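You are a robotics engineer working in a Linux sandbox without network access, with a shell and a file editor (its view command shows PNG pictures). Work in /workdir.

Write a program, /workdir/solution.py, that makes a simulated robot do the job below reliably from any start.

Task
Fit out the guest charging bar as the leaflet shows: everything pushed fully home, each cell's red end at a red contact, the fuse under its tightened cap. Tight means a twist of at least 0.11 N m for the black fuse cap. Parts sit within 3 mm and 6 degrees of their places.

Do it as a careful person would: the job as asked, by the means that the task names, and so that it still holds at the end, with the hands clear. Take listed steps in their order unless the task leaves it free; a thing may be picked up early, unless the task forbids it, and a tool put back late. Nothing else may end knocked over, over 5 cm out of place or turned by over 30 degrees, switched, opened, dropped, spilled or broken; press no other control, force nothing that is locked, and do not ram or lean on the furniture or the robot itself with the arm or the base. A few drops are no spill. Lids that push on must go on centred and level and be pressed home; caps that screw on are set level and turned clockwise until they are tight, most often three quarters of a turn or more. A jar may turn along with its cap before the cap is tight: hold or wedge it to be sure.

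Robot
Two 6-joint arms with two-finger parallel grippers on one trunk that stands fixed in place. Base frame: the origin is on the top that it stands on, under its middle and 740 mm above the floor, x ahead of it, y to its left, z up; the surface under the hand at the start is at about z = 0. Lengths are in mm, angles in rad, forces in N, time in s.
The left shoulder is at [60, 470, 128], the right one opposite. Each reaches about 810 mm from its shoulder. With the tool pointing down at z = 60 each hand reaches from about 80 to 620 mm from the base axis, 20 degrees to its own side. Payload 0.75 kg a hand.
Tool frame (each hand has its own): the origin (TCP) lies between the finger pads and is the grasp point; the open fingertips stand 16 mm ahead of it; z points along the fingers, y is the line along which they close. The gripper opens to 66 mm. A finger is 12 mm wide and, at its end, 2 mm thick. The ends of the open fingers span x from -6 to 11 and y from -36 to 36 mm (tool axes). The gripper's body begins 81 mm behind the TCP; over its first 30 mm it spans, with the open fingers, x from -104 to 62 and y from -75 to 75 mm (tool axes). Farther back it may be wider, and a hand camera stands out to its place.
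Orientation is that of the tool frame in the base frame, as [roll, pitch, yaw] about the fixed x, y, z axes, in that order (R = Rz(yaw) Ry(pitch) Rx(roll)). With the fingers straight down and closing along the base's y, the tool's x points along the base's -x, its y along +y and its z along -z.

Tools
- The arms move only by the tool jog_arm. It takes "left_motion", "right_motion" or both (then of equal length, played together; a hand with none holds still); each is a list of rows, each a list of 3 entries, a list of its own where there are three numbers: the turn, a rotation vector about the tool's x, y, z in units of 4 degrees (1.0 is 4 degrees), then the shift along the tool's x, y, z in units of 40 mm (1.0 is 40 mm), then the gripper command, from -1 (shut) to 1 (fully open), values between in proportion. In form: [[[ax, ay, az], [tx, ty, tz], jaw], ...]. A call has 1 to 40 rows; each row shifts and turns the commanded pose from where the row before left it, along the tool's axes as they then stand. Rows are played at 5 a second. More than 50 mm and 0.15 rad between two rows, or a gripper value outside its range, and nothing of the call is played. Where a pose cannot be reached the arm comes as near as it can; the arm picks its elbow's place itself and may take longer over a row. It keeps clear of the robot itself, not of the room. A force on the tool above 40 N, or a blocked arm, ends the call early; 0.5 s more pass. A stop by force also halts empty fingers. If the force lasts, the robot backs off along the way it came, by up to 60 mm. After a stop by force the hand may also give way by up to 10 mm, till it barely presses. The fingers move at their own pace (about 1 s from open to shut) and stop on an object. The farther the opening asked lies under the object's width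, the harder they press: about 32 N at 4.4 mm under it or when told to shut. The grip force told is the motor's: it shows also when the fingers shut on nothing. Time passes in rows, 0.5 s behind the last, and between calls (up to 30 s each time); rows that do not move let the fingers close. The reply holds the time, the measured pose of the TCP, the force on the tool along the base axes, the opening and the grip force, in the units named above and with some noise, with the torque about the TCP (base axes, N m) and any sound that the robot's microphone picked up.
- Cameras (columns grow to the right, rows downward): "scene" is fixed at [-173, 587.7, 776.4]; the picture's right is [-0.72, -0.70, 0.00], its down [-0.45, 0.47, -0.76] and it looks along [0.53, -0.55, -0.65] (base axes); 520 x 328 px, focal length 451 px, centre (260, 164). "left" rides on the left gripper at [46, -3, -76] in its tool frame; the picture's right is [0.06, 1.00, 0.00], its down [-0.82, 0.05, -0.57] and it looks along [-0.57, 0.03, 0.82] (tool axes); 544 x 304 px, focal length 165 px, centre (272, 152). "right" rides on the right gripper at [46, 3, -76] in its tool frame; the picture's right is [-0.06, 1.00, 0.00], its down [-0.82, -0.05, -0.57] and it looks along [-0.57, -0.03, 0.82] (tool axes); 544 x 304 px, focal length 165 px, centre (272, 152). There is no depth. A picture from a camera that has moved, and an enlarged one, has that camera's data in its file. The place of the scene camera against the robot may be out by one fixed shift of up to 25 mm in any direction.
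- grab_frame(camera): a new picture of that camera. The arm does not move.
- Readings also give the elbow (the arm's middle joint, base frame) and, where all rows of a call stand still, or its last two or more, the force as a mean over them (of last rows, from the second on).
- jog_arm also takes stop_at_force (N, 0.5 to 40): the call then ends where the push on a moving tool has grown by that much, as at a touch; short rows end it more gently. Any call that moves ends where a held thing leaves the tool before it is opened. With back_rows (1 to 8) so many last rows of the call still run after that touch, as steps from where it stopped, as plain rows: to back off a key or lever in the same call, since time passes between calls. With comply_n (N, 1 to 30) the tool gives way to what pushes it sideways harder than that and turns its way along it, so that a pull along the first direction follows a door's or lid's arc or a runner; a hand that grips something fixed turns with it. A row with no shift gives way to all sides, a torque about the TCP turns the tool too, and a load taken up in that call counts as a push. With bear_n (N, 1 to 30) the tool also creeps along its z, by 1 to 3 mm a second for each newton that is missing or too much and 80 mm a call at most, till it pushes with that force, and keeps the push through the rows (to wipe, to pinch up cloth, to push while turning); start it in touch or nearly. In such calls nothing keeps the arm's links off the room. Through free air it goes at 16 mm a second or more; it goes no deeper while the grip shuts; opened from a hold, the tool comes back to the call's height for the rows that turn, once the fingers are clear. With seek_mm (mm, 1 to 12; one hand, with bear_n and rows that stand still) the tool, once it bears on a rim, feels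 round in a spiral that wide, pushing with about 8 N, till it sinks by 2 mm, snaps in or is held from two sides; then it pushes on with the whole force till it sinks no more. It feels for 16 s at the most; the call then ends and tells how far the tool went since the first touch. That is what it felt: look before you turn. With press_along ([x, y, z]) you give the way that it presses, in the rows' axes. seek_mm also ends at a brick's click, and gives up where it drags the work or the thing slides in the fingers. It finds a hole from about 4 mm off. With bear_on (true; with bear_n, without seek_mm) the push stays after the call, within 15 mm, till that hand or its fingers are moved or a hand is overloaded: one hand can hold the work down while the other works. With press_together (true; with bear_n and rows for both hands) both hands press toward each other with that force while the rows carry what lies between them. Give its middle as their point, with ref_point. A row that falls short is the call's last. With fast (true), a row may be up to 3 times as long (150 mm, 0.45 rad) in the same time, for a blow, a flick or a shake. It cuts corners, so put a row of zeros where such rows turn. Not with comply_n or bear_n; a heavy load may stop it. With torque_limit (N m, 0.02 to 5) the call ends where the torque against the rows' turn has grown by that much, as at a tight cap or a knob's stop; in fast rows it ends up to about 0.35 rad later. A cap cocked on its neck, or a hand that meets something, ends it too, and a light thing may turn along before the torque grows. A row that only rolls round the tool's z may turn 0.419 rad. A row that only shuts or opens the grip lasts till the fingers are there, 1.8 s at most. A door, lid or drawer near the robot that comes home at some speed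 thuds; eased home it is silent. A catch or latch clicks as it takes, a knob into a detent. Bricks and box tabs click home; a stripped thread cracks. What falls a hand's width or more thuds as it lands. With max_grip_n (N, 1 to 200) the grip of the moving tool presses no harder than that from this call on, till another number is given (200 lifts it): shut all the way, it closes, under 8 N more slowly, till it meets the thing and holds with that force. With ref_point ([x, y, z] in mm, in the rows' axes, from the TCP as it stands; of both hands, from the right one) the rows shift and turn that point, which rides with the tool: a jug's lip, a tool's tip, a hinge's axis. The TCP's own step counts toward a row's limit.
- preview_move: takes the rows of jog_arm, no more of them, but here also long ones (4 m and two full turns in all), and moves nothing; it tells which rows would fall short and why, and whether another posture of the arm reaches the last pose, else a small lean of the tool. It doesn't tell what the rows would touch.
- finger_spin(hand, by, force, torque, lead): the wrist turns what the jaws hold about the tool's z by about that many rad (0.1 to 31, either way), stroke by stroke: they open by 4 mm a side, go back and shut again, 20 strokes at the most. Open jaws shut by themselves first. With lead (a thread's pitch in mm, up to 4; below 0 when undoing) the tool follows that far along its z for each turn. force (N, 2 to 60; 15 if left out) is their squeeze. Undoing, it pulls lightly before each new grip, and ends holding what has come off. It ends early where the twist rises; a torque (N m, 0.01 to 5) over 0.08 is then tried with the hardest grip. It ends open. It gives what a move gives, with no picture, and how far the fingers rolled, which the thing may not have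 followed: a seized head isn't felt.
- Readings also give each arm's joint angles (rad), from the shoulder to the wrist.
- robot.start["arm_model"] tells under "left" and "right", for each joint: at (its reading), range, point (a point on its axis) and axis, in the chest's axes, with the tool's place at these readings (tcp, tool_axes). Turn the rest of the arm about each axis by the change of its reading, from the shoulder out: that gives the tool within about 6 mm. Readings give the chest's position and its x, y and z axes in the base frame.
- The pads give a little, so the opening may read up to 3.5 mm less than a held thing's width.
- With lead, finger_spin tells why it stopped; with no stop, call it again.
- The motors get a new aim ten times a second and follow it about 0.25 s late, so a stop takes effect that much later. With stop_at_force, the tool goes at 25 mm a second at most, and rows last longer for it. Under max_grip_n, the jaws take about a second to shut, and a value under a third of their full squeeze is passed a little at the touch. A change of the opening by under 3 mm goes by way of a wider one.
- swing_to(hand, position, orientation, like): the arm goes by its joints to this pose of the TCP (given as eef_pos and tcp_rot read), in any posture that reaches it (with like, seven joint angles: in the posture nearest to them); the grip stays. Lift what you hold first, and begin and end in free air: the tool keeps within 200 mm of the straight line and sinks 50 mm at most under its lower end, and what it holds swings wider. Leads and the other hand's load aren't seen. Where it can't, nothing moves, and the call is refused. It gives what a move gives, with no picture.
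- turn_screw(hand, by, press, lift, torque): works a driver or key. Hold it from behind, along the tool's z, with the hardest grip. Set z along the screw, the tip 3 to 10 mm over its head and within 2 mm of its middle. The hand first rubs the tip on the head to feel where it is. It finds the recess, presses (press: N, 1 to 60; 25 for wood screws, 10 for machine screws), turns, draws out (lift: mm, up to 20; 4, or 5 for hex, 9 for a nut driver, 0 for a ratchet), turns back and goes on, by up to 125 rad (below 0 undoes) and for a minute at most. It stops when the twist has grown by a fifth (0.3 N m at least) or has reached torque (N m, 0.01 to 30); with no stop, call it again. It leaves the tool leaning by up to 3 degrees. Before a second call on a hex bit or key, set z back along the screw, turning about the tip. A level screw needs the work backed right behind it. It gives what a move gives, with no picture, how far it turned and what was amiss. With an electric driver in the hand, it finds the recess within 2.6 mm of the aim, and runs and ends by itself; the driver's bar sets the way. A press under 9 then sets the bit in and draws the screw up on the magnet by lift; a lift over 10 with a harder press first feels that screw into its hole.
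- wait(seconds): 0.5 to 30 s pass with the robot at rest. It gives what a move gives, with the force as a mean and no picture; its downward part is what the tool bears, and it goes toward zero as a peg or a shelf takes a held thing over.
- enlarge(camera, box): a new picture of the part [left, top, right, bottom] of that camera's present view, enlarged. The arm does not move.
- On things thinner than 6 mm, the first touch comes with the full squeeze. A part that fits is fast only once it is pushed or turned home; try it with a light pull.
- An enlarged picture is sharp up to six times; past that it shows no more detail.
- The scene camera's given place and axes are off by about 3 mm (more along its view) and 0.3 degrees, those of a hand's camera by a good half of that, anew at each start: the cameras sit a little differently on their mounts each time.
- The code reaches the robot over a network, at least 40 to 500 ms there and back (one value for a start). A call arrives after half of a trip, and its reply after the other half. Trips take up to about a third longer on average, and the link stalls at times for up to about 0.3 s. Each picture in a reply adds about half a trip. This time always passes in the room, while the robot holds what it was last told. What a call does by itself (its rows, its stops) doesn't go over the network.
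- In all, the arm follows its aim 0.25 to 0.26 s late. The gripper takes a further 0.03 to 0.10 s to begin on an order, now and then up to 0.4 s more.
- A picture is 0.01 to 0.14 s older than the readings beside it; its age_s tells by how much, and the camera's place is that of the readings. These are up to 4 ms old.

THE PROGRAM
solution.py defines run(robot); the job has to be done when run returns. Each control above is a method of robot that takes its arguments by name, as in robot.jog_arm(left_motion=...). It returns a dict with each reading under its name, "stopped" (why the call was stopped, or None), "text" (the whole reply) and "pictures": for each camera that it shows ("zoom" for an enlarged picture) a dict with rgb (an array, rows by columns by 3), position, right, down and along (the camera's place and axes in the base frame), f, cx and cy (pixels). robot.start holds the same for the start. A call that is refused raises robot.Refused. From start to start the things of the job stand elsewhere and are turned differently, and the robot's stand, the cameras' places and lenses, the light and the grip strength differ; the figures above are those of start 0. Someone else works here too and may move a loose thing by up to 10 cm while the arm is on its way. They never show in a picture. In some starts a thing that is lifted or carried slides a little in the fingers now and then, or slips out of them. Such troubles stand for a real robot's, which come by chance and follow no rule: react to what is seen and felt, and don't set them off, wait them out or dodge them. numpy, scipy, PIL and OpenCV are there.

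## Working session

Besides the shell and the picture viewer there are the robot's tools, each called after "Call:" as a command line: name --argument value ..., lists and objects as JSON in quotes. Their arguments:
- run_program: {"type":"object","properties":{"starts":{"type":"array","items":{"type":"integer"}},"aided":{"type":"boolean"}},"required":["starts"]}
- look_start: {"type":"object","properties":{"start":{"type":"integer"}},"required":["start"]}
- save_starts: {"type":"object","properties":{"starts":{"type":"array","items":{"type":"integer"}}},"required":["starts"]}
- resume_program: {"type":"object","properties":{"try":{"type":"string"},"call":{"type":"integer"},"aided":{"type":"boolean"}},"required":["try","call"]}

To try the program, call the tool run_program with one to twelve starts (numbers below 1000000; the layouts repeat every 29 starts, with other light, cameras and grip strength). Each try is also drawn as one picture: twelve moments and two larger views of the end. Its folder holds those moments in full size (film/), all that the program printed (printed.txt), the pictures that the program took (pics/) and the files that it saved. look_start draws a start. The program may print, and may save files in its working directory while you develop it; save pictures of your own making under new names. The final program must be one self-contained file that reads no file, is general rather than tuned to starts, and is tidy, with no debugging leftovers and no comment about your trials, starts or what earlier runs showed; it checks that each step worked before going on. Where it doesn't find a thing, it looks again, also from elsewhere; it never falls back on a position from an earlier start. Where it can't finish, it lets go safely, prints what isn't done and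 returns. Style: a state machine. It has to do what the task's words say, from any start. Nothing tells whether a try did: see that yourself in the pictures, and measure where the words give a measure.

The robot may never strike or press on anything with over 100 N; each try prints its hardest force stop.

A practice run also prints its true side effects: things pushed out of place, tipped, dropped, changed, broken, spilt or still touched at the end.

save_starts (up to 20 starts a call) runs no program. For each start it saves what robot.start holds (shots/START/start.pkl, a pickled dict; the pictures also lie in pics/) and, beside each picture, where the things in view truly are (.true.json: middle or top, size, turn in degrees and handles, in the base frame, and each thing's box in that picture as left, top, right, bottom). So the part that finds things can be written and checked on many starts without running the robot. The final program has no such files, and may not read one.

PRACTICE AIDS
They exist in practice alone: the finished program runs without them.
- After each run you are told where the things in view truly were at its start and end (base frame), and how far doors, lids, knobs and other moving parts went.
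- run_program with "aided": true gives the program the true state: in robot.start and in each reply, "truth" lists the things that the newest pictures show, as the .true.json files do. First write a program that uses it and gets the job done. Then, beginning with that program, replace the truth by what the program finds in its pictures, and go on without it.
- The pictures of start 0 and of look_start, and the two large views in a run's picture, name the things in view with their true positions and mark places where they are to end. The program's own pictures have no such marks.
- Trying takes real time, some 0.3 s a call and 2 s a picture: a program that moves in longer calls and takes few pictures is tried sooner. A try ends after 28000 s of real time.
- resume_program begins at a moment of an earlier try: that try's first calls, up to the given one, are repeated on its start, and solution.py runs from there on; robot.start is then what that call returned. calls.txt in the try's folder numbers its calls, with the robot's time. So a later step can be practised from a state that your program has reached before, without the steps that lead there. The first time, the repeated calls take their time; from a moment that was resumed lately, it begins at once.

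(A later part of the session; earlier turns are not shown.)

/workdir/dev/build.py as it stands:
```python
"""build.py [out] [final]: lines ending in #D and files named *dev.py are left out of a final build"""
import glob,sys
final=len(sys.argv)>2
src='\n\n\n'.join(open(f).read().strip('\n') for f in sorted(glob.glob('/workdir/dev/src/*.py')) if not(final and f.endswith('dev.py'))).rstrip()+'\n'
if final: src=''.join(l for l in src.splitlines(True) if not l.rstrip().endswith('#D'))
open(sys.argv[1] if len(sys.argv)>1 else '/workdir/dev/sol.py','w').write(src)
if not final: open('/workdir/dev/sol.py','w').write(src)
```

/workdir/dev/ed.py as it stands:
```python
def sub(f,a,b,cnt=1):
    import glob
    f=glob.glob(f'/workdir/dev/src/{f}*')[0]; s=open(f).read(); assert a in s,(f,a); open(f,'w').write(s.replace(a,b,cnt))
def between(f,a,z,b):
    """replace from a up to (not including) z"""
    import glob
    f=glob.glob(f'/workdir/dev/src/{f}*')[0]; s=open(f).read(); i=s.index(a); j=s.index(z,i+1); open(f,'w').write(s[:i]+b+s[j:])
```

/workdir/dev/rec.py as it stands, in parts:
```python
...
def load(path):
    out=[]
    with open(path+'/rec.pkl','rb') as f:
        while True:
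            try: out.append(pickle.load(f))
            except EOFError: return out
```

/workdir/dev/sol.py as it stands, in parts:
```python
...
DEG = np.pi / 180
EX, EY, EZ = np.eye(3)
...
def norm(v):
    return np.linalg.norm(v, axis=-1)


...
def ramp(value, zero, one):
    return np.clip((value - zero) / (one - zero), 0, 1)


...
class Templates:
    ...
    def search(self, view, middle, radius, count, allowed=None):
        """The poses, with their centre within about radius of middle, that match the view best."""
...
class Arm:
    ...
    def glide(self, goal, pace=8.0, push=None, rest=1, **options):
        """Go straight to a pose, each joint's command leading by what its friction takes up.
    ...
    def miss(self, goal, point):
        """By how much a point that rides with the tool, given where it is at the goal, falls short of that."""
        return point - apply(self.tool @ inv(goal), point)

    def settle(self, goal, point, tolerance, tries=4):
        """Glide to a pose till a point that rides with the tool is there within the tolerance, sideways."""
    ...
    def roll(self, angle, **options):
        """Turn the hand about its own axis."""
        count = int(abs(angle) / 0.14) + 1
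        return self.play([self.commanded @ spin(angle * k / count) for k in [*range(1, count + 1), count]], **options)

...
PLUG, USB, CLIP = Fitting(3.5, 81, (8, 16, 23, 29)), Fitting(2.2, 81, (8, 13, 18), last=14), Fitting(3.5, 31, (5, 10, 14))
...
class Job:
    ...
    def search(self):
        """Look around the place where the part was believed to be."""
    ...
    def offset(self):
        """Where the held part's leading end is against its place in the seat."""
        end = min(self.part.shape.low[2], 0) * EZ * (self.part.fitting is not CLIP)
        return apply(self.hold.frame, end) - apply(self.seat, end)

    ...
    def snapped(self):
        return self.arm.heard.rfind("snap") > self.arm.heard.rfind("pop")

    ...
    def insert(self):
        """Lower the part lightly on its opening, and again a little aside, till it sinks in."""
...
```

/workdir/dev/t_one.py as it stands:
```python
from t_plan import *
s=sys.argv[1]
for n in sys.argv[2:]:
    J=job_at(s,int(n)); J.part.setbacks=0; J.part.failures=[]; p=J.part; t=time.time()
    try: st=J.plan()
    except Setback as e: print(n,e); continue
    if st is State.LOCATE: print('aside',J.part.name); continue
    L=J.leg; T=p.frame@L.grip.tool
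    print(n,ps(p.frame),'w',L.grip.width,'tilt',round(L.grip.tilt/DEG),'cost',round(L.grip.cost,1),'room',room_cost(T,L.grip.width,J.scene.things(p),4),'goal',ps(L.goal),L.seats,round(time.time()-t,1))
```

View /tmp/m.jpg

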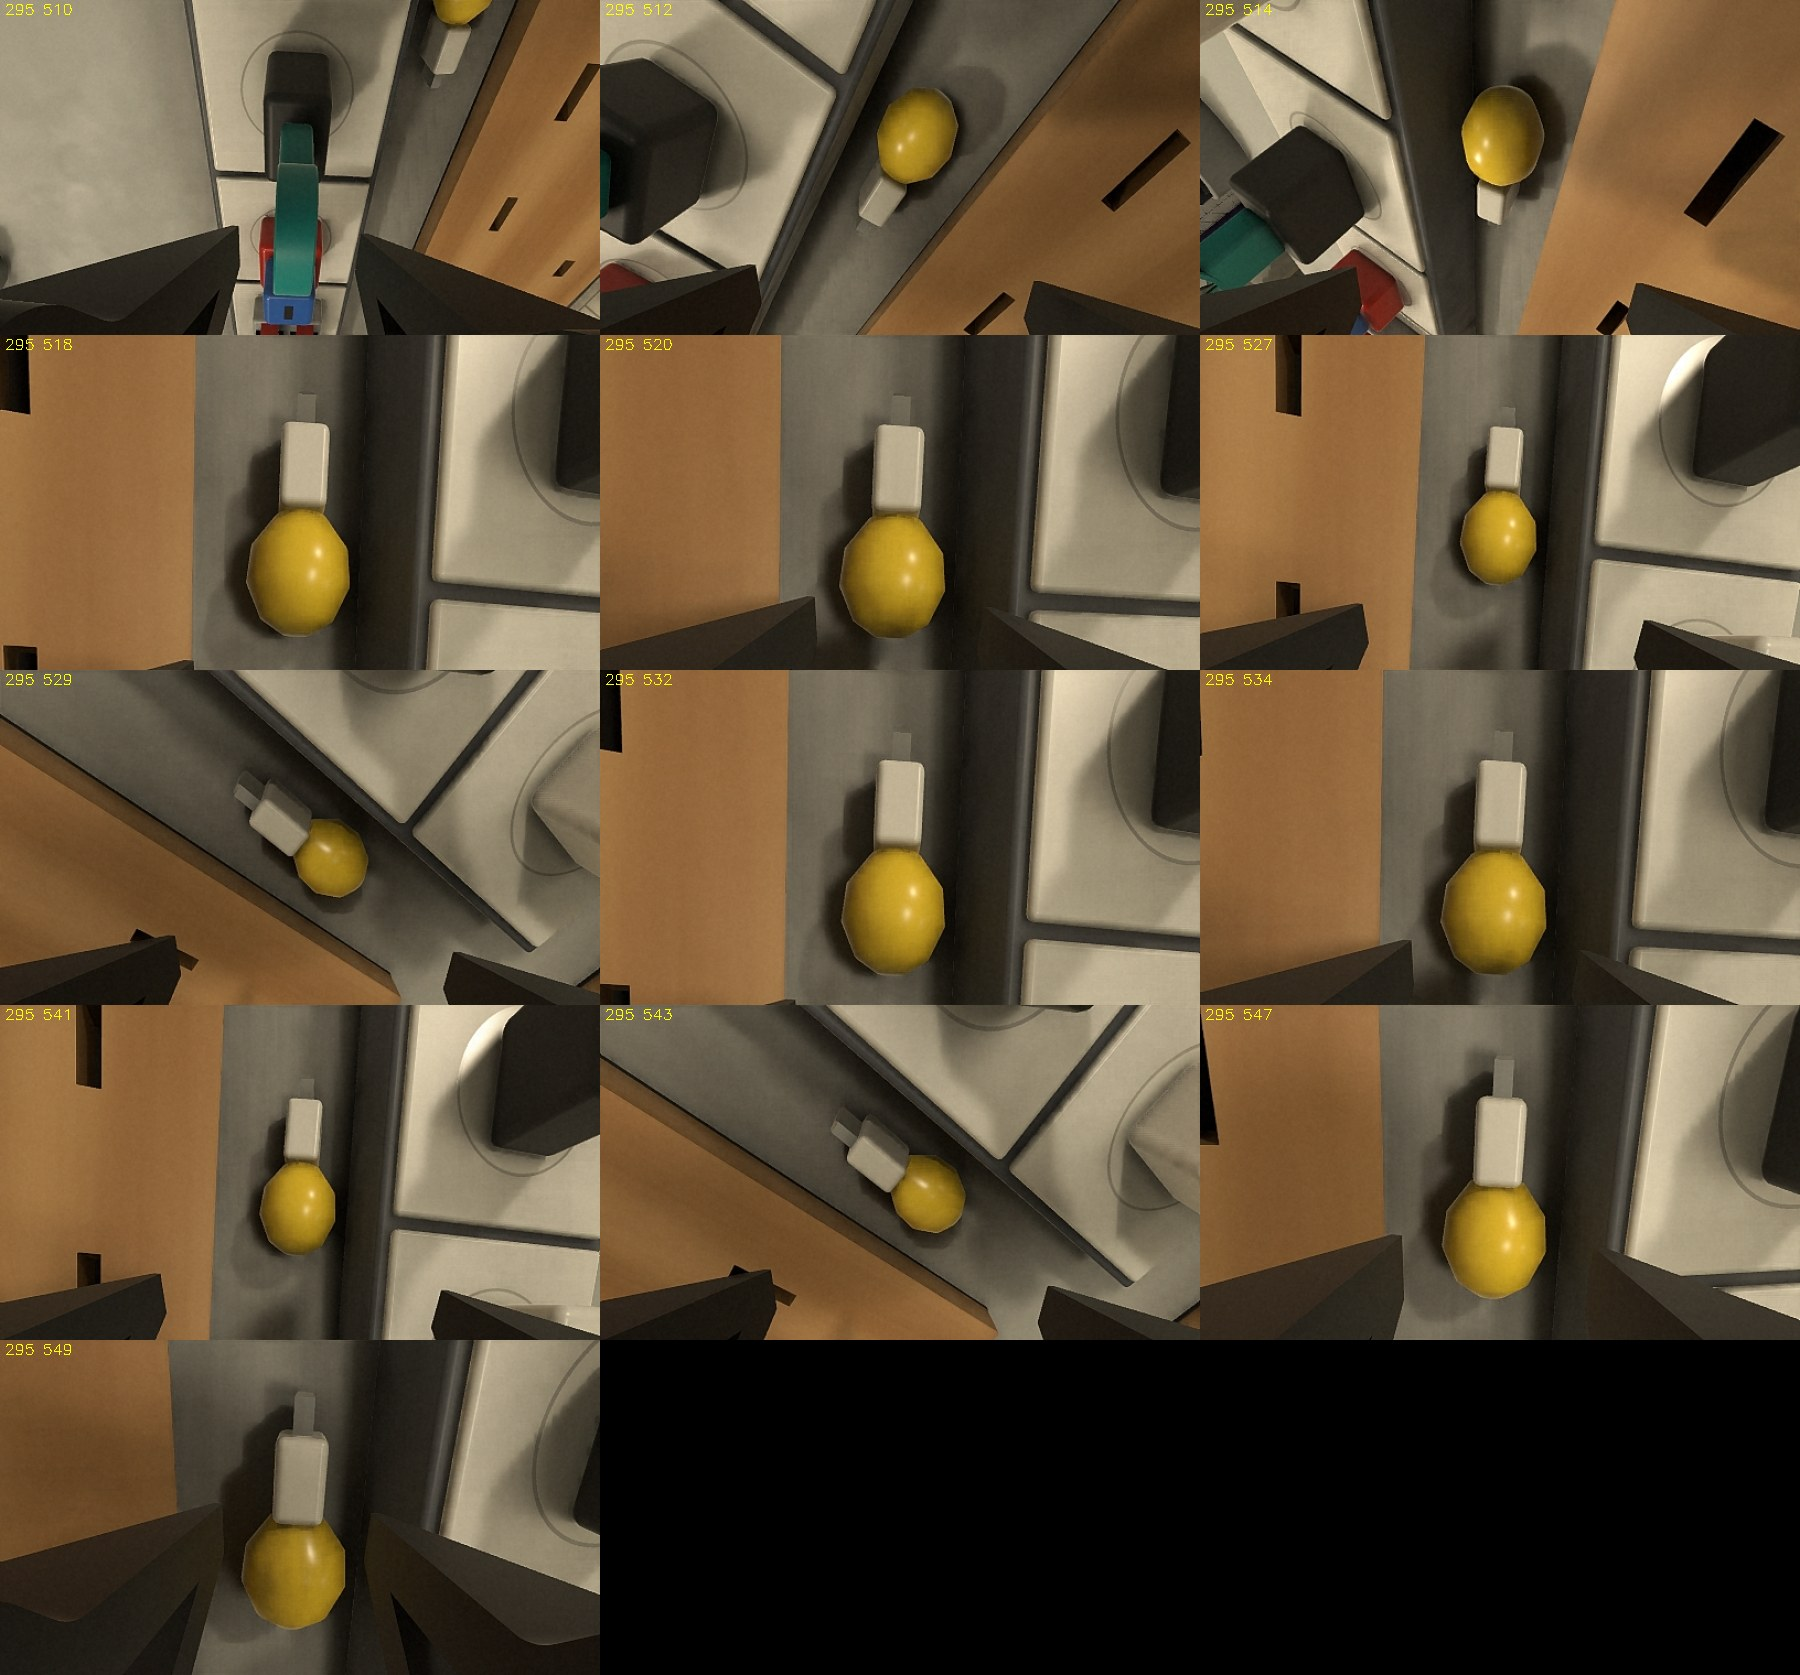

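```bash
cd /workdir/dev; cat rec.py; cat resume.txt; sed -n 1,55p src/12_dev.py; cat > /tmp/f.py <<'E'
import sys; sys.path.insert(0,'/workdir/dev')
import rec, numpy as np
for d,ns in (('028_start295',(472,473,474,475,486,487,488,489)),('028_start266',(504,505,506,517,518,519,520)),('027_start237',(443,444,445,456,457,458))):
    R=rec.load('/workdir/runs/'+d)
    for x in R:
        if x[0] in ns and x[1]=='jog_arm':
            r=x[-1]; print(d,x[0],r['left_eef_pos'],r['left_force'],r['left_gripper_width'])
E
python3 /tmp/f.py
```

```text
"""dev wrapper: records every robot call"""
import pickle,time,numpy as np
class Rec:
    def __init__(s,robot):
        s.r=robot; s.start=robot.start; s.Refused=robot.Refused; s.f=open('log.txt','w'); s.p=open('rec.pkl','wb'); s.n=0; s.t0=time.time(); s.clock=0
        pickle.dump(('start',{},robot.start),s.p)
    def log(s,*a): print(f'[{s.n} {s.clock:.0f}s]',*a,file=s.f,flush=True)
    def put(s,*a): pickle.dump(('put',s.n,a),s.p); s.p.flush()
    def __getattr__(s,name):
        fn=getattr(s.r,name)
        def w(**k):
            r=fn(**k); s.n+=1; s.clock=r.get('clock',s.clock)
            if r.get('truth'): s.truth=r['truth']
            pickle.dump((name,k,{a:b for a,b in r.items() if a!='pictures'}),s.p); s.p.flush(); return r
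        return w
def load(path):
    out=[]
    with open(path+'/rec.pkl','rb') as f:
        while True:
            try: out.append(pickle.load(f))
            except EOFError: return out
017_start25 147
import pickle, time
np.set_printoptions(precision=2, suppress=True, linewidth=250)
def ps(T): return None if T is None else np.r_[T[:3, 3], Rotation.from_matrix(T[:3, :3]).as_euler('xyz') / DEG].round(1)
def dg(g): return np.r_[g[:3], g[3:] / DEG].round(1)
class Dev:
    n = 0; clock = 0; f = None; job = None
    def begin(s, robot):
        s.r = robot; s.start = robot.start; s.Refused = robot.Refused; s.f = open('log.txt', 'w'); s.p = open('rec.pkl', 'wb')
        s.old = None
        if robot.start['clock'] > 1:
            import sys, glob; sys.path.insert(0, '/workdir/dev'); import rec
            d, n = open('/workdir/dev/resume.txt').read().split(); L = rec.load('/workdir/runs/' + d)
            s.start = L[0][2]; s.old = [x[2] for x in L if x[0] == 'put' and x[1] == int(n) and x[2][0] == 'state'][-1]; s.log('resumed', d, s.old[1:3])
        pickle.dump(('start', {}, s.start), s.p)
        return s
    def resume(s, J, state):
        if s.old is None: return state
        restore(J, s.old[3]); J.part = J.scene.parts[s.old[2]]; J.part.setbacks = 0; J.surveys = 1
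        for a in J.rig.arms: a.reply = s.r.start; a.read = a.read_pose()
        return State.CHOOSE
    def log(s, *a):
        if s.f: print(f'[{s.n} {s.clock:.0f}s]', *(f'{x:.2f}' if isinstance(x, (float, np.floating)) else ' '.join(str(x).split()) for x in a), file=s.f, flush=True)
    def put(s, *a):
        if s.f: pickle.dump(('put', s.n, a), s.p); s.p.flush()
    def world(s):
        sc = s.job.scene
        return dict(bar=sc.bar, block=sc.block, leaflets=sc.leaflets, clutter=[c.points for c in sc.clutter],
                    parts=[(p.frame, p.seated, p.setbacks, p.failures, p.ruled_out) for p in sc.parts],
                    arms=[{k: getattr(a, k) for k in ('offsets', 'stand', 'mount', 'told_mount', 'white', 'sag', 'commanded', 'read', 'jaw')} for a in s.job.rig.arms])
    def state(s, state):
        p = s.job.part
        s.log('==', state.name, p and p.name, f'cpu {time.process_time():.0f}'); s.put('state', state.name, p and s.job.scene.parts.index(p), s.world())
    def views(s, tag, views, *items):
        if s.f:
            ps_ = s.job.scene.parts
            s.put('views', tag, [(v.picture['n'], v.f, v.centre, v.camera, v.white, [c[1] for c in v.covers]) for v in views],
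                  [(ps_.index(p) if isinstance(p, Part) else p, T) for p, T in items])
    def __getattr__(s, name):
        fn = getattr(s.r, name)
        def w(**k):
            r = fn(**k); s.n += 1; s.clock = r.get('clock', s.clock)
            if r.get('truth'): s.truth = r['truth']
            if r.get('heard'): s.log('HEARD', r['heard'])
            if r.get('stopped'): s.log('STOPPED', r['stopped'])
            pickle.dump((name, k, {a: b for a, b in r.items() if a != 'pictures'}), s.p); s.p.flush(); return r
        return w
D = Dev()


def restore(J, W):
    sc = J.scene; sc.bar, sc.block, sc.leaflets = W['bar'], W['block'], W['leaflets']; sc.clutter = [Shape([Solid(p)]) for p in W['clutter']]
    for p, w in zip(sc.parts, W['parts']): p.frame, p.seated, p.setbacks, p.failures, p.ruled_out = w
    for a, w in zip(J.rig.arms, W['arms']): a.__dict__.update(w)
```

```bash
cd /workdir/dev; cat > /tmp/f.py <<'E'
import sys,glob,re; sys.path.insert(0,'/workdir/dev')
import rec, numpy as np
rows=[]
for d in sorted(glob.glob('/workdir/runs/02[578]_*')):
    try: R=rec.load(d)
    except Exception: continue
    n=0; state=None; seq=[]
    log=open(d+'/log.txt').read()
    for x in R[1:]:
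        if x[0]=='put':
            if x[2][0]=='state':
                if state=='GRIP' and seq: rows.append((max(s[1] for s in seq),d[-12:],part,seq,x[2][1]))
                state=x[2][1]; part=x[2][2]; seq=[]
            continue
        n+=1
        if state=='GRIP' and x[0]=='jog_arm' and 'max_grip_n' not in x[1]:
            side='left' if 'left_motion' in x[1] else 'right'
            seq.append((n,round(float(np.linalg.norm(x[2][side+'_force']))) if not x[2]['stopped'] else 99))
rows.sort(key=lambda r:-r[0])
print(len(rows))
for r in rows[:50]: print(r)
E
python3 /tmp/f.py
```

```text
513
(99, '027_start237', 11, [(443, 4), (444, 31), (445, 99)], 'RECOVER')
(99, '027_start237', 11, [(456, 5), (457, 34), (458, 99)], 'RECOVER')
(99, '027_start237', 11, [(469, 5), (470, 30), (471, 99)], 'RECOVER')
(99, '028_start266', 11, [(504, 4), (505, 30), (506, 99)], 'RECOVER')
(99, '028_start266', 11, [(517, 6), (518, 26), (519, 37), (520, 99)], 'RECOVER')
(99, '028_start295', 11, [(472, 5), (473, 29), (474, 40), (475, 99)], 'RECOVER')
(99, '028_start295', 11, [(486, 6), (487, 24), (488, 36), (489, 99)], 'RECOVER')
(40, '028_start284', 2, [(160, 6), (161, 22), (162, 31), (163, 40)], 'RECOVER')
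(28, '028_start268', 10, [(413, 23), (414, 20), (415, 23), (416, 27), (417, 28)], 'CARRY')
(27, '/025_start74', 9, [(384, 6), (385, 18), (386, 9), (387, 26), (388, 27)], 'CARRY')
(27, '027_start216', 10, [(449, 19), (450, 15), (451, 27), (452, 4), (453, 23), (454, 26)], 'CARRY')
(26, '/025_start67', 11, [(490, 26), (491, 16), (492, 3), (493, 5)], 'CARRY')
(26, '028_start295', 9, [(408, 20), (409, 7), (410, 18), (411, 26)], 'CARRY')
(24, '/025_start72', 10, [(393, 4), (394, 24), (395, 5), (396, 22)], 'CARRY')
(24, '/025_start73', 4, [(217, 21), (218, 24), (219, 6), (220, 12)], 'CARRY')
(23, '/025_start77', 11, [(440, 23), (441, 15), (442, 19)], 'CARRY')
(23, '027_start232', 6, [(298, 8), (299, 23), (300, 7), (301, 10), (302, 9)], 'CARRY')
(23, '027_start254', 2, [(171, 8), (172, 21), (173, 21), (174, 23), (175, 4)], 'CARRY')
(23, '028_start236', 10, [(470, 23), (471, 21)], 'CARRY')
(22, '/025_start62', 10, [(416, 15), (417, 22)], 'CARRY')
(22, '/025_start75', 9, [(425, 22), (426, 22), (427, 20), (428, 8)], 'CARRY')
(22, '027_start239', 11, [(471, 5), (472, 4), (473, 22)], 'CARRY')
(22, '028_start245', 10, [(417, 22), (418, 17), (419, 9), (420, 18)], 'RECOVER')
(22, '028_start245', 10, [(432, 22), (433, 19)], 'CARRY')
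(22, '028_start284', 2, [(174, 12), (175, 9), (176, 19), (177, 22)], 'CARRY')
(22, '028_start295', 5, [(268, 22), (269, 6), (270, 5)], 'CARRY')
(21, '/025_start74', 6, [(285, 6), (286, 21), (287, 6), (288, 6), (289, 9)], 'CARRY')
(21, '/025_start76', 7, [(360, 21), (361, 19), (362, 16), (363, 17)], 'CARRY')
(21, '/025_start78', 5, [(281, 21), (282, 6), (283, 7)], 'CARRY')
(21, '027_start213', 10, [(400, 5), (401, 3), (402, 8), (403, 6), (404, 21)], 'CARRY')
(21, '027_start215', 6, [(296, 18), (297, 9), (298, 6), (299, 8), (300, 21)], 'CARRY')
(21, '027_start216', 11, [(484, 7), (485, 9), (486, 7), (487, 21)], 'CARRY')
(21, '027_start227', 10, [(382, 21), (383, 7), (384, 4), (385, 16), (386, 8), (387, 19)], 'RECOVER')
(21, '027_start227', 11, [(459, 3), (460, 8), (461, 21), (462, 20)], 'CARRY')
(21, '027_start228', 3, [(182, 21), (183, 4), (184, 5), (185, 14), (186, 5)], 'CARRY')
(21, '027_start232', 10, [(470, 6), (471, 21)], 'CARRY')
(21, '027_start254', 5, [(274, 7), (275, 7), (276, 21), (277, 14)], 'CARRY')
(21, '028_start236', 8, [(356, 4), (357, 10), (358, 12), (359, 21)], 'RECOVER')
(21, '028_start266', 5, [(276, 5), (277, 4), (278, 17), (279, 21)], 'CARRY')
(21, '028_start295', 4, [(238, 6), (239, 5), (240, 21)], 'CARRY')
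(20, '/025_start65', 10, [(393, 20), (394, 4), (395, 3), (396, 14), (397, 4), (398, 10)], 'CARRY')
(20, '/025_start74', 11, [(483, 20), (484, 18), (485, 6), (486, 6)], 'CARRY')
(20, '027_start226', 6, [(310, 4), (311, 20), (312, 3), (313, 19)], 'CARRY')
(20, '027_start232', 2, [(165, 6), (166, 20), (167, 6), (168, 18)], 'CARRY')
(20, '027_start237', 7, [(325, 20), (326, 17), (327, 17), (328, 10)], 'CARRY')
(20, '027_start239', 10, [(406, 4), (407, 20)], 'CARRY')
(20, '028_start240', 10, [(402, 8), (403, 4), (404, 4), (405, 12), (406, 20)], 'CARRY')
(20, '028_start244', 6, [(277, 6), (278, 5), (279, 20), (280, 14)], 'CARRY')
(20, '028_start284', 10, [(451, 20), (452, 4), (453, 2)], 'CARRY')
(20, '028_start285', 6, [(264, 4), (265, 20), (266, 5)], 'CARRY')
```

```bash
cd /workdir/dev; cat > /tmp/f.py <<'E'
import glob,re,numpy as np
rows=[]
for d in sorted(glob.glob('/workdir/runs/02[4578]_*')):
    try: L=open(d+'/log.txt').read().split('\n')
    except Exception: continue
    part=None
    for i,l in enumerate(L):
        m=re.search(r'== PRESS (\w+)',l)
        if m: part=m[1]
        if 'HEARD snap' in l and ' press ' in L[i+1]:
            def P(x):
                m=re.search(r'press (\S+) \[(.*?)\] \[.*?\] \[(.*?)\]',x); return float(m[1]),float(m[2].split()[2]),float(m[3].split(',')[2])
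            a=P(L[i+1]); st='STOPPED' in L[i+2]; nx=L[i+2+st]
            if ' press ' in nx: rows.append((d[-12:],part,a,P(nx),st))
print(len(rows))
for r in rows:
    if r[2][1]<-0.8 and r[2][2]>18 or r[4] or r[3][2]>33: print(r)
E
python3 /tmp/f.py
```

```text
474
('024_start199', 'red', (23.0, -1.15, 23.4), (18.0, -1.15, 16.9), False)
('/024_start30', 'white', (16.0, -4.05, 21.7), (18.0, -10.01, 23.3), False)
('/024_start32', 'red', (29.0, -1.26, 27.6), (18.0, -1.46, 21.5), False)
('/024_start32', 'white', (16.0, -1.06, 34.0), (18.0, -5.65, 36.9), False)
('/024_start34', 'red', (23.0, -0.9, 26.5), (18.0, -1.01, 22.0), False)
('/024_start35', 'green', (23.0, -2.43, 21.6), (18.0, -2.73, 21.9), False)
('/024_start35', 'white', (16.0, -1.86, 22.7), (18.0, -3.66, 30.6), False)
('/024_start39', 'green', (16.0, -1.08, 18.1), (18.0, -1.46, 31.1), False)
('/024_start39', 'red', (23.0, -1.03, 21.0), (18.0, -1.12, 20.6), False)
('/024_start57', 'green', (16.0, -1.83, 29.4), (18.0, -4.09, 33.5), False)
('/024_start58', 'green', (23.0, -2.11, 28.1), (18.0, -2.23, 33.1), False)
('/024_start66', 'black', (16.0, -1.93, 20.2), (18.0, -1.93, 24.5), False)
('/024_start71', 'green', (29.0, -3.11, 25.1), (18.0, -4.2, 22.5), False)
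('/024_start71', 'white', (16.0, -1.4, 22.8), (18.0, -3.36, 23.5), False)
('/024_start82', 'green', (23.0, -1.57, 25.0), (18.0, -1.69, 26.2), False)
('/024_start82', 'red', (23.0, -1.77, 22.3), (18.0, -1.75, 19.3), False)
('/024_start99', 'green', (16.0, -1.98, 20.8), (18.0, -5.95, 27.5), False)
('/024_start99', 'red', (16.0, -1.28, 20.4), (18.0, -1.58, 13.0), False)
('/024_start99', 'white', (16.0, -1.75, 26.0), (18.0, -6.7, 24.3), False)
('/025_start60', 'green', (23.0, -2.24, 27.4), (18.0, -2.26, 27.5), False)
('/025_start62', 'silver', (23.0, -0.99, 23.2), (18.0, -1.11, 24.2), False)
('/025_start62', 'red', (23.0, -0.84, 24.2), (18.0, -0.9, 20.2), False)
('/025_start62', 'white', (16.0, -1.05, 26.8), (18.0, -1.31, 33.8), False)
('/025_start65', 'green', (23.0, -1.64, 27.6), (18.0, -1.73, 28.8), False)
('/025_start65', 'white', (16.0, -0.81, 18.7), (18.0, -1.01, 23.3), False)
('/025_start67', 'black', (29.0, -2.75, 33.7), (18.0, -2.73, 24.3), False)
('/025_start69', 'green', (23.0, -1.72, 28.9), (18.0, -1.87, 27.5), False)
('/025_start72', 'green', (29.0, -0.81, 20.3), (18.0, -1.42, 22.8), False)
('/025_start73', 'red', (23.0, -1.96, 19.3), (18.0, -2.12, 19.7), False)
('/025_start76', 'green', (23.0, -2.33, 20.9), (18.0, -2.67, 28.2), False)
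('/025_start76', 'red', (23.0, -1.55, 24.4), (18.0, -1.69, 24.7), False)
('/025_start76', 'white', (16.0, -1.67, 19.9), (18.0, -1.95, 28.6), False)
('/025_start77', 'red', (23.0, -1.87, 19.7), (18.0, -2.07, 18.6), False)
('/025_start77', 'black', (23.0, -1.8, 22.9), (18.0, -2.42, 22.9), False)
('/025_start77', 'white', (16.0, -1.34, 22.8), (18.0, -5.05, 23.6), False)
('/025_start78', 'green', (16.0, -0.96, 19.5), (18.0, -1.16, 21.4), False)
('/025_start78', 'red', (23.0, -1.07, 25.0), (18.0, -1.46, 26.2), False)
('/025_start78', 'white', (16.0, -1.18, 28.5), (18.0, -2.11, 35.9), False)
('027_start213', 'green', (16.0, -0.91, 22.6), (18.0, -2.02, 29.0), False)
('027_start213', 'black', (29.0, -2.38, 29.3), (18.0, -2.61, 22.2), False)
('027_start213', 'white', (16.0, -2.73, 24.3), (18.0, -9.29, 23.4), False)
('027_start215', 'green', (16.0, -1.32, 28.1), (18.0, -3.94, 34.9), False)
('027_start215', 'white', (16.0, -1.66, 26.5), (18.0, -3.9, 32.4), False)
('027_start216', 'green', (29.0, -1.22, 26.8), (18.0, -2.38, 22.8), False)
('027_start226', 'green', (16.0, -3.29, 22.3), (18.0, -3.84, 0.8), True)
('027_start226', 'red', (16.0, -1.2, 20.5), (18.0, -1.41, 20.2), False)
('027_start226', 'black', (16.0, -1.53, 23.2), (18.0, -1.63, 28.2), False)
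('027_start226', 'white', (16.0, -1.44, 26.2), (18.0, -1.66, 34.8), False)
('027_start227', 'white', (16.0, -2.92, 25.6), (18.0, -8.41, 28.9), False)
('027_start231', 'green', (16.0, -2.85, 25.5), (18.0, -4.63, 32.8), False)
('027_start231', 'white', (16.0, -1.53, 18.3), (18.0, -1.94, 26.9), False)
('027_start232', 'red', (16.0, -0.92, 18.6), (18.0, -1.11, 21.6), False)
('027_start232', 'black', (16.0, -1.29, 22.1), (18.0, -1.4, 26.8), False)
('027_start237', 'green', (23.0, -2.23, 26.8), (18.0, -2.21, 25.5), False)
('027_start237', 'white', (16.0, -0.63, 28.3), (18.0, -2.71, 33.4), False)
('027_start237', 'yellow', (8.0, -1.68, 18.1), (13.0, -1.92, 30.2), False)
('027_start239', 'green', (23.0, -1.05, 28.7), (18.0, -1.13, 30.4), False)
('027_start239', 'silver', (23.0, -0.85, 23.6), (18.0, -1.48, 23.5), False)
('027_start254', 'green', (16.0, -2.17, 27.3), (18.0, -5.3, 32.0), False)
('027_start254', 'silver', (16.0, -0.83, 22.6), (18.0, -0.84, 23.3), False)
('027_start255', 'green', (16.0, -2.26, 24.6), (18.0, -2.37, 38.7), False)
('027_start255', 'white', (16.0, -1.79, 27.9), (18.0, -2.1, 35.5), False)
('027_start255', 'blue', (16.0, -1.6, 19.9), (18.0, -1.58, 21.4), False)
('028_start234', 'silver', (23.0, -0.81, 25.1), (18.0, -0.87, 26.1), False)
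('028_start236', 'green', (23.0, -0.95, 22.0), (18.0, -1.16, 26.2), False)
('028_start236', 'white', (16.0, -1.64, 24.3), (18.0, -2.12, 33.6), False)
('028_start240', 'green', (23.0, -5.94, 34.4), (18.0, -6.07, 37.6), False)
('028_start240', 'silver', (16.0, -0.97, 18.6), (18.0, -1.27, 25.0), False)
('028_start240', 'black', (16.0, -0.93, 20.4), (18.0, -1.11, 24.6), False)
('028_start244', 'green', (16.0, -1.41, 26.9), (18.0, -3.32, -0.4), True)
('028_start245', 'green', (29.0, -1.64, 22.1), (18.0, -2.51, 19.0), False)
('028_start245', 'blue', (16.0, -3.88, 21.9), (18.0, -9.33, 23.5), False)
('028_start256', 'silver', (16.0, -1.26, 18.8), (18.0, -1.57, 23.9), False)
('028_start256', 'white', (16.0, -1.59, 25.4), (18.0, -6.86, 26.9), False)
('028_start260', 'green', (16.0, -1.93, 28.6), (18.0, -3.64, 34.3), False)
('028_start260', 'black', (16.0, -1.42, 22.1), (18.0, -1.52, 24.6), False)
('028_start266', 'red', (23.0, -1.02, 19.9), (18.0, -1.53, 24.2), False)
('028_start266', 'black', (16.0, -1.0, 25.3), (18.0, -1.12, 33.2), False)
('028_start266', 'white', (16.0, -1.31, 25.5), (18.0, -2.78, 33.9), False)
('028_start268', 'red', (23.0, -0.9, 24.4), (18.0, -1.38, 23.3), False)
('028_start284', 'green', (16.0, -3.44, 29.1), (18.0, -5.56, 2.0), True)
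('028_start284', 'white', (16.0, -1.31, 29.3), (18.0, -4.18, 31.1), False)
('028_start285', 'red', (23.0, -0.86, 19.9), (18.0, -1.05, 20.5), False)
('028_start285', 'white', (16.0, -1.36, 27.0), (18.0, -4.22, 30.5), False)
('028_start295', 'green', (29.0, -2.89, 25.5), (18.0, -2.84, 21.3), False)
('028_start295', 'silver', (23.0, -1.51, 24.9), (18.0, -1.63, 20.7), False)
('028_start295', 'black', (16.0, -1.7, 23.2), (18.0, -5.22, 25.6), False)
('028_start295', 'white', (16.0, -1.36, 24.1), (18.0, -7.26, 25.4), False)
```

```bash
cd /workdir/dev; cp -r src src_bak5; python3 build.py /workdir/dev/final_028.py final; cat ed.py; cat > /tmp/e.py <<'E'
import sys; sys.path.insert(0,'/workdir/dev')
from ed import sub
sub('80','''        if self.snapped and self.entered:
            force = min(force + 5, part.fitting.last)
''','''        if self.snapped and self.entered and (self.offset[2] > -1 or arm.bearing < part.fitting.last + 3):
            force = min(force + 5, part.fitting.last)
''')
sub('80','''"""Set the part straight and push it home, harder each time, and once more after it has snapped."""''',
 '''"""Set the part straight and push it, harder each time, till it snaps; and once more unless it is at its stop."""''')
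sub('40','''            if norm(self.miss(goal, point) * (1, 1, 0.4)) < tolerance:
                return True
        return False
''','''            if norm(self.miss(goal, point) * (1, 1, 0.4)) < tolerance:
                return True
        return False
''')
E
python3 /tmp/e.py; grep -n "settle(" src/*
```

```text
def sub(f,a,b,cnt=1):
    import glob
    f=glob.glob(f'/workdir/dev/src/{f}*')[0]; s=open(f).read(); assert a in s,(f,a); open(f,'w').write(s.replace(a,b,cnt))
def between(f,a,z,b):
    """replace from a up to (not including) z"""
    import glob
    f=glob.glob(f'/workdir/dev/src/{f}*')[0]; s=open(f).read(); i=s.index(a); j=s.index(z,i+1); open(f,'w').write(s[:i]+b+s[j:])
src/40_arm.py:166:    def settle(self, goal, point, tolerance, tries=4):
src/80_job.py:182:            arm.settle(goal @ pose(-back * EZ), apply(goal, (10 - back) * EZ), tolerance, 3)
src/80_job.py:286:            arm.settle(self.tool_at(part.entry + 2.5, aside), mouth, 0.3 + 0.35 * part.play, 3)
src/80_job.py:350:            arm.settle(over, over[:3, 3], 0.7, 3)
```

```bash
cd /workdir/dev; cat > /tmp/e.py <<'E'
import sys; sys.path.insert(0,'/workdir/dev')
from ed import sub, between
between('40','    def settle(','    def roll(','''    def settle(self, goal, point, tolerance):
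        """Glide to a pose till a point that rides with the tool is there within the tolerance, or the hand is held up."""
        for _ in range(3):
            held_up = self.glide(goal) or norm(self.force) > MOST_FRICTION
            if held_up or norm(self.miss(goal, point) * (1, 1, 0.4)) < tolerance:
                break

''')
sub('40','''    @property
    def bearing(self):
        """The force with which the tool is read to press down, in N."""
        return self.reply[self.side + "_force"][2]
''','''    @property
    def force(self):
        return np.array(self.reply[self.side + "_force"])

    @property
    def bearing(self):
        """The force with which the tool is read to press down, in N."""
        return self.force[2]
''')
sub('40','''DOWN = np.diag''','''MOST_FRICTION = 28.0    # N: what the force may read in free air
DOWN = np.diag''')
sub('80','(10 - back) * EZ), tolerance, 3)','(10 - back) * EZ), tolerance)')
sub('80','0.3 + 0.35 * part.play, 3)','0.3 + 0.35 * part.play)')
sub('80','over[:3, 3], 0.7, 3)','over[:3, 3], 0.7)')
sub('70','''            best = min(best, (3 * (max(4.5 - room, 0) / 5) ** 2 + 0.8 * ramp(opening - width, 16, 6) ** 2, opening))
''','''            cramped, narrow = (max(4.5 - room, 0) / 5) ** 2, ramp(opening - width, 16, 6) ** 2
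            best = min(best, (3 * cramped + narrow * (0.8 + 2 * min(cramped, 1)), opening))
''')
E
python3 /tmp/e.py; cp sol.py /tmp/sol_old.py; python3 build.py; cat t_plan.py | head -40; python3 t_one.py 028_start295 466 480; python3 t_one.py 028_start266 498 511; python3 t_one.py 027_start237 437 450 463;  python3 t_one.py 027_start231 145 159; python3 t_one.py 028_start260 142; python3 t_one.py 028_start284 154 481; python3 t_one.py 028_start234 166 197;  python3 t_one.py 027_start239 444; python3 t_one.py 027_start255 149
```

```text
"""t_plan.py runs... : plan every part of the surveyed scene, hop by hop, with routes"""
from t_find import *
def scene_of(s):
    f=f'/tmp/sc_{os.path.basename(rundir(s))}.pkl'; J,V=survey_views(s)
    if not os.path.exists(f):
        J.rig.survey=lambda shift:V; J.surveys=0; J.survey(); D.job=J; pickle.dump(D.world(),open(f,'wb'))
    restore(J,pickle.load(open(f,'rb'))); return J
def put(arm,T,op): arm.read=forward(arm.shoulder,arm.joints_for(T)); arm.reply={arm.side+'_gripper_width':op}
def plan_all(J,s):
    sc=J.scene; line=f'{s}:'; t=time.time()
    for p in sc.loose:
        line+=f' |{p.name.replace("fuse ","")[:4]}'; J.part=p
        for hop in range(7):
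            try:
                if J.plan() is State.LOCATE: line+=f' ASIDE {J.part.name[:4]}'; J.plan()
            except Setback as e: line+=' NOPLAN'; break
            q,L=J.part,J.leg; T=q.frame@L.grip.tool; c,op=room_cost(T,L.grip.width,sc.things(q),4)
            put(L.arm,pose((300,L.arm.sign*200,250),DOWN),op); r1=route_to(L.arm,T@pose(-BACK*EZ),sc.things())
            put(L.arm,shifted(T,LIFT*EZ),L.grip.width); G=shifted(L.goal,(q.entry+HOVER if L.seats else LIFT)*EZ)@L.grip.tool
            r2=route_to(L.arm,G,sc.things(q),apply(inv(L.grip.tool),q.shape.hull))
            c2=room_cost(L.goal@L.grip.tool,L.grip.width,sc.things(q),4)[0]
            if c>1.5 or c2>1.5 or not L.seats or hop or L.grip.cost>1: line+=f' {"" if any(L.grip is g for g in q.grips) else "V%.1f"%L.grip.cost}w{L.grip.width:.0f}t{L.grip.tilt/DEG:.0f}c{c:.1f}'+(f'/{c2:.1f}' if c2>1.5 else '')
            line+=('' if r1 else ' NOROUTE1')+('' if r2 else ' NOROUTE2')
            q.frame=shifted(L.goal,(1,1,0)); q.stopovers+=1; J.part=p
            if L.seats: break
        p.frame,p.seated=sc.seat_of(p),True
    print(re.sub(r' \|\w+ ?(?= \||$)','',line),f'{time.time()-t:.0f}s',flush=True)
import re
if __name__=='__main__':
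    for s in sys.argv[1:]: plan_all(scene_of(s),s)
466 [350.1  159.11  11.34 -73.11 -75.22 -19.04] w 12 tilt 80 cost 0.2 room (np.float64(0.6263278840146038), 22) goal [281.48 242.03  80.     0.     0.    90.15] True 0.4
480 [348.74 158.54  11.62 -72.5  -75.23 -19.31] w 28 tilt 60 cost 0.8 room (np.float64(3.864851956031489), 34) goal [281.48 242.03  80.     0.     0.    90.15] True 0.3
498 [347.76 159.18  11.8   73.56  74.6  161.48] w 12 tilt 80 cost 0.2 room (np.float64(0.42981238945001665), 28) goal [280.98 242.51  80.     0.     0.   -89.9 ] True 0.3
511 [347.88 159.71  11.5  -71.77 -75.01 -20.03] w 28 tilt 60 cost 0.8 room (np.float64(3.8472970041066583), 34) goal [280.98 242.51  80.     0.     0.    90.1 ] True 0.4
437 [348.23 158.67  12.49 -74.02 -74.67 -18.28] w 28 tilt 60 cost 0.8 room (np.float64(3.5210985056888604), 34) goal [280.89 242.16  80.     0.     0.    90.18] True 0.3
450 [348.   159.16  11.29  71.94  74.86 160.19] w 12 tilt 80 cost 0.2 room (np.float64(0.5262404146581927), 28) goal [280.89 242.16  80.     0.     0.   -89.82] True 0.4
463 [348.21 159.32  11.1   71.6   75.   159.88] w 12 tilt 80 cost 0.2 room (np.float64(0.571164087364547), 28) goal [280.89 242.16  80.     0.     0.   -89.82] True 0.4
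145 [ 339.25 -299.7    15.37   53.99   28.09  -84.03] w 26 tilt -50 cost 1.2 room (np.float64(4.9821252305614765), 36) goal [ 273.76 -257.27   40.      0.      0.     89.79] True 0.2
159 [ 337.67 -300.83   15.34   53.32   26.97  -83.49] w 26 tilt -80 cost 2.6 room (np.float64(3.526462101473589), 32) goal [ 162.4  -250.     15.34   53.32   26.97  -46.27] False 2.0
142 [ 337.61 -301.12   15.49   54.55   28.71  -86.21] w 26 tilt -71 cost 3.6 room (np.float64(3.7336191721260548), 32) goal [ 163.01 -250.     15.49   54.55   28.71  -14.97] False 1.9
154 [ 295.88 -186.67   13.64   48.15    1.55  -88.74] w 26 tilt -50 cost 1.2 room (np.float64(1.3913412330922434), 42) goal [ 230.69 -208.08   40.      0.      0.     90.12] True 0.2
481 [ 286.89 -102.01    7.    -74.46    0.93 -168.05] w 59 tilt 48 cost 4.4 room (np.float64(1.2931842497705617), 66.0) goal [135.25 -90.16   5.44 -74.46   0.93  59.29] False 3.8
166 [ 326.76 -310.73   15.26  -39.02    0.02  -86.88] w 50 tilt 0 cost 0.0 room (np.float64(2.328377201497683), 56) goal [ 229.17 -122.34   40.      0.      0.     90.01] True 0.0
197 [ 457.99 -187.07    7.18   90.     -0.69  178.3 ] w 50.5 tilt -180 cost 2.6 room (np.float64(2.8593993614922804), 66.0) goal [ 117.31 -169.91    7.18   90.    -15.    -60.69] False 2.8
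444 [ 351.86 -116.8     6.59   74.52   -0.68   -7.38] w 59 tilt 48 cost 4.4 room (np.float64(2.06199892009045), 66.0) goal [190.82 -80.     5.36  75.43   0.   -90.  ] False 3.2
149 [ 295.71 -184.51   13.67   48.13    1.75  -88.18] w 26 tilt -50 cost 1.2 room (np.float64(1.46942007063597), 42) goal [ 230.46 -207.45   40.      0.      0.     90.23] True 0.2
```

```bash
cd /workdir/dev; python3 - <<'E'
import sys; sys.path.insert(0,'/workdir/dev')
from ed import sub
sub('70','(3 * cramped + narrow * (0.8 + 2 * min(cramped, 1)), opening)','(3 * cramped + narrow * (0.8 + 3 * min(cramped, 1)), opening)')
sub('70','2.5 * (part.fitting is USB and slant > 65 * DEG)','2.0 * (part.fitting is USB and slant > 65 * DEG)')
E
python3 build.py;  python3 t_one.py 028_start295 466 480; python3 t_one.py 028_start266 498 511; python3 t_one.py 027_start237 437 450 463;  python3 t_one.py 027_start231 145 159; nproc
S=$(cd ../runs; ls -d 025_* 027_* 028_*); echo $S | xargs -n 9 -P 4 python3 t_plan.py | sed 's/ [0-9]*s$//' | sort > /tmp/new.txt; cp sol.py /tmp/sol_new.py; cp /tmp/sol_old.py sol.py; echo $S | xargs -n 9 -P 4 python3 t_plan.py | sed 's/ [0-9]*s$//' | sort > /tmp/old.txt; cp /tmp/sol_new.py sol.py; diff /tmp/old.txt /tmp/new.txt
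```

```text
466 [350.1  159.11  11.34 -73.11 -75.22 -19.04] w 12 tilt 80 cost 0.2 room (np.float64(0.6263278840146038), 22) goal [281.48 242.03  80.     0.     0.    90.15] True 0.3
480 [348.74 158.54  11.62 -72.5  -75.23 -19.31] w 12 tilt 80 cost 0.2 room (np.float64(0.5649071008968409), 28) goal [281.48 242.03  80.     0.     0.    90.15] True 0.3
498 [347.76 159.18  11.8   73.56  74.6  161.48] w 12 tilt 80 cost 0.2 room (np.float64(0.42981238945001665), 28) goal [280.98 242.51  80.     0.     0.   -89.9 ] True 0.3
511 [347.88 159.71  11.5  -71.77 -75.01 -20.03] w 12 tilt 80 cost 0.2 room (np.float64(0.5229841109296346), 28) goal [280.98 242.51  80.     0.     0.    90.1 ] True 0.3
437 [348.23 158.67  12.49 -74.02 -74.67 -18.28] w 12 tilt 80 cost 0.2 room (np.float64(0.46960483472803993), 28) goal [280.89 242.16  80.     0.     0.    90.18] True 0.3
450 [348.   159.16  11.29  71.94  74.86 160.19] w 12 tilt 80 cost 0.2 room (np.float64(0.5262404146581927), 28) goal [280.89 242.16  80.     0.     0.   -89.82] True 0.3
463 [348.21 159.32  11.1   71.6   75.   159.88] w 12 tilt 80 cost 0.2 room (np.float64(0.571164087364547), 28) goal [280.89 242.16  80.     0.     0.   -89.82] True 0.3
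145 [ 339.25 -299.7    15.37   53.99   28.09  -84.03] w 26 tilt -50 cost 1.2 room (np.float64(5.342125230561477), 36) goal [ 273.76 -257.27   40.      0.      0.     89.79] True 0.2
159 [ 337.67 -300.83   15.34   53.32   26.97  -83.49] w 27 tilt -62 cost 6.1 room (np.float64(2.5011356734053694), 33) goal [ 162.4  -250.     15.34   53.32   26.97  -46.27] False 1.7
2
Still running in the background as job /tmp/bash_jobs.1000/e6c9cccaab94 (pid 10476).
```

```bash
tail -n +11 /tmp/bash_jobs.1000/e6c9cccaab94/stdout; cat /tmp/bash_jobs.1000/e6c9cccaab94/stderr | tail
```

```text
1c1
< 025_start60: |silv w50t-0c1.6 |purp V2.6w50t-180c2.1 w14t90c0.2 |blac w38t90c0.0 w38t-40c0.0
---
> 025_start60: |silv w50t-0c2.5 |purp V2.6w50t-180c2.1 w14t90c0.2 |blac w38t90c0.0 w38t-40c0.0
3c3
< 025_start65: |cap w24t30c0.3 w24t-0c0.0 |yell V3.8w59t-48c1.3 w20t60c0.5
---
> 025_start65: |cap w24t30c0.3 w24t-0c0.0 |yell V4.4w59t-48c1.2 w20t60c0.5
8,10c8,10
< 025_start74: |blue w28t-60c0.1 w28t50c0.2
< 025_start75: |whit w38t-110c2.5 w38t-40c0.0 |blue w28t-80c0.0 w28t50c0.2
< 025_start76: |whit w38t90c0.0 w38t-40c0.0 |yell w20t60c1.7
---
> 025_start74: |blac w38t-50c1.7 |blue w28t-60c0.1 w28t50c0.2 |yell w28t20c2.0
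> 025_start75: |whit w38t-110c3.3 w38t-40c0.0 |blue w28t-80c0.0 w28t50c0.2
> 025_start76: |whit w38t90c0.0 w38t-40c0.0
12c12
< 025_start78: |whit w38t90c0.0 w38t-40c0.0
---
> 025_start78: |purp w14t90c1.7 |whit w38t90c0.0 w38t-40c0.0
16,17c16,17
< 027_start226: |gree w26t60c1.4 |blac w38t-50c0.0/inf |blue w28t-60c0.3 w28t-40c0.0/inf |yell V3.8w59t48c1.5 w20t-80c0.0 w20t60c0.0
< 027_start227: |yell V3.0w59t-90c0.6 w12t100c0.2 w28t60c1.2
---
> 027_start226: |gree w26t60c1.4 |blac w38t-50c0.0/inf |blue w28t-60c0.3 w28t-40c0.0/inf |yell V3.8w59t48c1.8 w20t-80c0.0 w20t60c0.0
> 027_start227: |yell V3.0w59t-90c0.6 w12t100c0.2 w28t60c1.5
19c19
< 027_start231: |gree V2.6w26t-60c2.3 w26t-30c0.0 |silv w62t-0c0.8 |whit w38t100c0.3 w38t-40c0.0
---
> 027_start231: |gree V5.1w27t-51c2.5 w26t-40c1.0 |silv w62t-0c0.8 |whit w38t100c0.4 w38t-40c0.0
21,22c21,22
< 027_start237: |purp w14t90c0.0 w14t90c0.2 |yell w28t60c3.4
< 027_start239: |cap w24t30c0.4 w24t-0c0.0 |yell V4.4w59t-48c0.9/1.5 w28t50c0.0
---
> 027_start237: |purp w14t90c0.0 w14t90c0.2
> 027_start239: |cap w24t30c0.4 w24t-0c0.0 |yell V4.4w59t-48c0.9/1.6 w28t50c0.0
24,25c24,25
< 027_start255: |gree w26t60c1.5 |blac w38t-50c0.0/inf |blue w28t-60c0.1 w28t-40c0.0/inf |yell V3.4w59t-0c1.5 w20t-70c0.0 w28t40c0.0
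< 028_start234: |silv w50t-0c1.8 |purp w50t-180c3.2 w14t90c0.2 |blac w38t90c0.0 w38t-40c0.0
---
> 027_start255: |gree w26t60c1.5 |blac w38t-50c0.0/inf |blue w28t-60c0.1 w28t-40c0.0/inf |yell V3.8w59t48c2.0 w20t-80c0.0 w20t60c0.0
> 028_start234: |silv w50t-0c2.7 |purp w50t-180c3.2 w14t90c0.2 |blac w38t90c0.0 w38t-40c0.0
30,36c30,36
< 028_start256: |yell V3.0w59t90c0.7 w28t60c1.9
< 028_start260: |gree V2.6w26t-50c2.7 w5t-0c0.0 |silv w62t-0c0.8 |whit w38t100c0.3 w38t-40c0.0
< 028_start266: |purp w14t-90c0.0 w14t90c0.2 |blac w38t90c0.0 w38t-40c0.0 |yell w28t60c3.5
< 028_start268: |cap w24t-30c0.7 w24t-0c0.0 |purp w50t-180c2.5 w14t90c0.2 |yell V3.8w59t-48c1.4 w20t60c0.3
< 028_start284: |gree w26t-50c2.3 |blac w38t-50c0.0/inf |blue w28t-60c0.2 w28t-40c0.0/inf |yell V3.8w59t48c1.3 w20t-80c0.0 w20t60c0.0
< 028_start285: |yell V3.0w59t90c0.7 w28t60c1.9
< 028_start295: |purp w14t90c0.0 w14t90c0.2 |yell w28t60c3.4
---
> 028_start256: |yell V3.0w59t90c0.7 w28t60c2.2
> 028_start260: |gree V5.1w27t-51c2.8 w26t-40c0.0 |silv w62t-0c0.8 |whit w38t100c0.3 w38t-40c0.0
> 028_start266: |purp w14t-90c0.0 w14t90c0.2 |blac w38t90c0.0 w38t-40c0.0
> 028_start268: |cap w24t-30c0.7 w24t-0c0.0 |purp w50t-180c2.5 w14t90c0.2 |yell V4.4w59t-48c1.3 w20t60c0.3
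> 028_start284: |gree w26t-50c2.3 |blac w38t-50c0.0/inf |blue w28t-60c0.2 w28t-40c0.0/inf |yell V3.8w59t48c1.8 w20t-80c0.0 w20t60c0.0
> 028_start285: |yell V3.0w59t90c0.7 w28t60c2.2
> 028_start295: |purp w14t90c0.0 w14t90c0.2
```

```bash
cd /workdir/dev; cp src_bak5/70_plan.py src/70_plan.py; diff -r src src_bak5; python3 build.py; python3 build.py /workdir/solution.py final; python3 lint.py /workdir/solution.py; python3 build.py /workdir/solution.py; grep -c "#D" /workdir/solution.py; python3 -c "print([(n,n%29) for n in (324,353,331,313,342,318,300,303,306,309,312,315)])"
```

```text
diff -r src/40_arm.py src_bak5/40_arm.py
14d13
< MOST_FRICTION = 28.0    # N: what the force may read in free air
167,172c166,173
<     def settle(self, goal, point, tolerance):
<         """Glide to a pose till a point that rides with the tool is there within the tolerance, or the hand is held up."""
<         for _ in range(3):
<             held_up = self.glide(goal) or norm(self.force) > MOST_FRICTION
<             if held_up or norm(self.miss(goal, point) * (1, 1, 0.4)) < tolerance:
<                 break
---
>     def settle(self, goal, point, tolerance, tries=4):
>         """Glide to a pose till a point that rides with the tool is there within the tolerance, sideways."""
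>         for _ in range(tries):
>             if self.glide(goal):
>                 return False
>             if norm(self.miss(goal, point) * (1, 1, 0.4)) < tolerance:
>                 return True
>         return False
180,183d180
<     def force(self):
<         return np.array(self.reply[self.side + "_force"])
< 
<     @property
186c183
<         return self.force[2]
---
>         return self.reply[self.side + "_force"][2]
diff -r src/80_job.py src_bak5/80_job.py
182c182
<             arm.settle(goal @ pose(-back * EZ), apply(goal, (10 - back) * EZ), tolerance)
---
>             arm.settle(goal @ pose(-back * EZ), apply(goal, (10 - back) * EZ), tolerance, 3)
286c286
<             arm.settle(self.tool_at(part.entry + 2.5, aside), mouth, 0.3 + 0.35 * part.play)
---
>             arm.settle(self.tool_at(part.entry + 2.5, aside), mouth, 0.3 + 0.35 * part.play, 3)
308c308
<         """Set the part straight and push it, harder each time, till it snaps; and once more unless it is at its stop."""
---
>         """Set the part straight and push it home, harder each time, and once more after it has snapped."""
317c317
<         if self.snapped and self.entered and (self.offset[2] > -1 or arm.bearing < part.fitting.last + 3):
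---
>         if self.snapped and self.entered:
350c350
<             arm.settle(over, over[:3, 3], 0.7)
---
>             arm.settle(over, over[:3, 3], 0.7, 3)
37
[(324, 5), (353, 5), (331, 12), (313, 23), (342, 23), (318, 28), (300, 10), (303, 13), (306, 16), (309, 19), (312, 22), (315, 25)]
```

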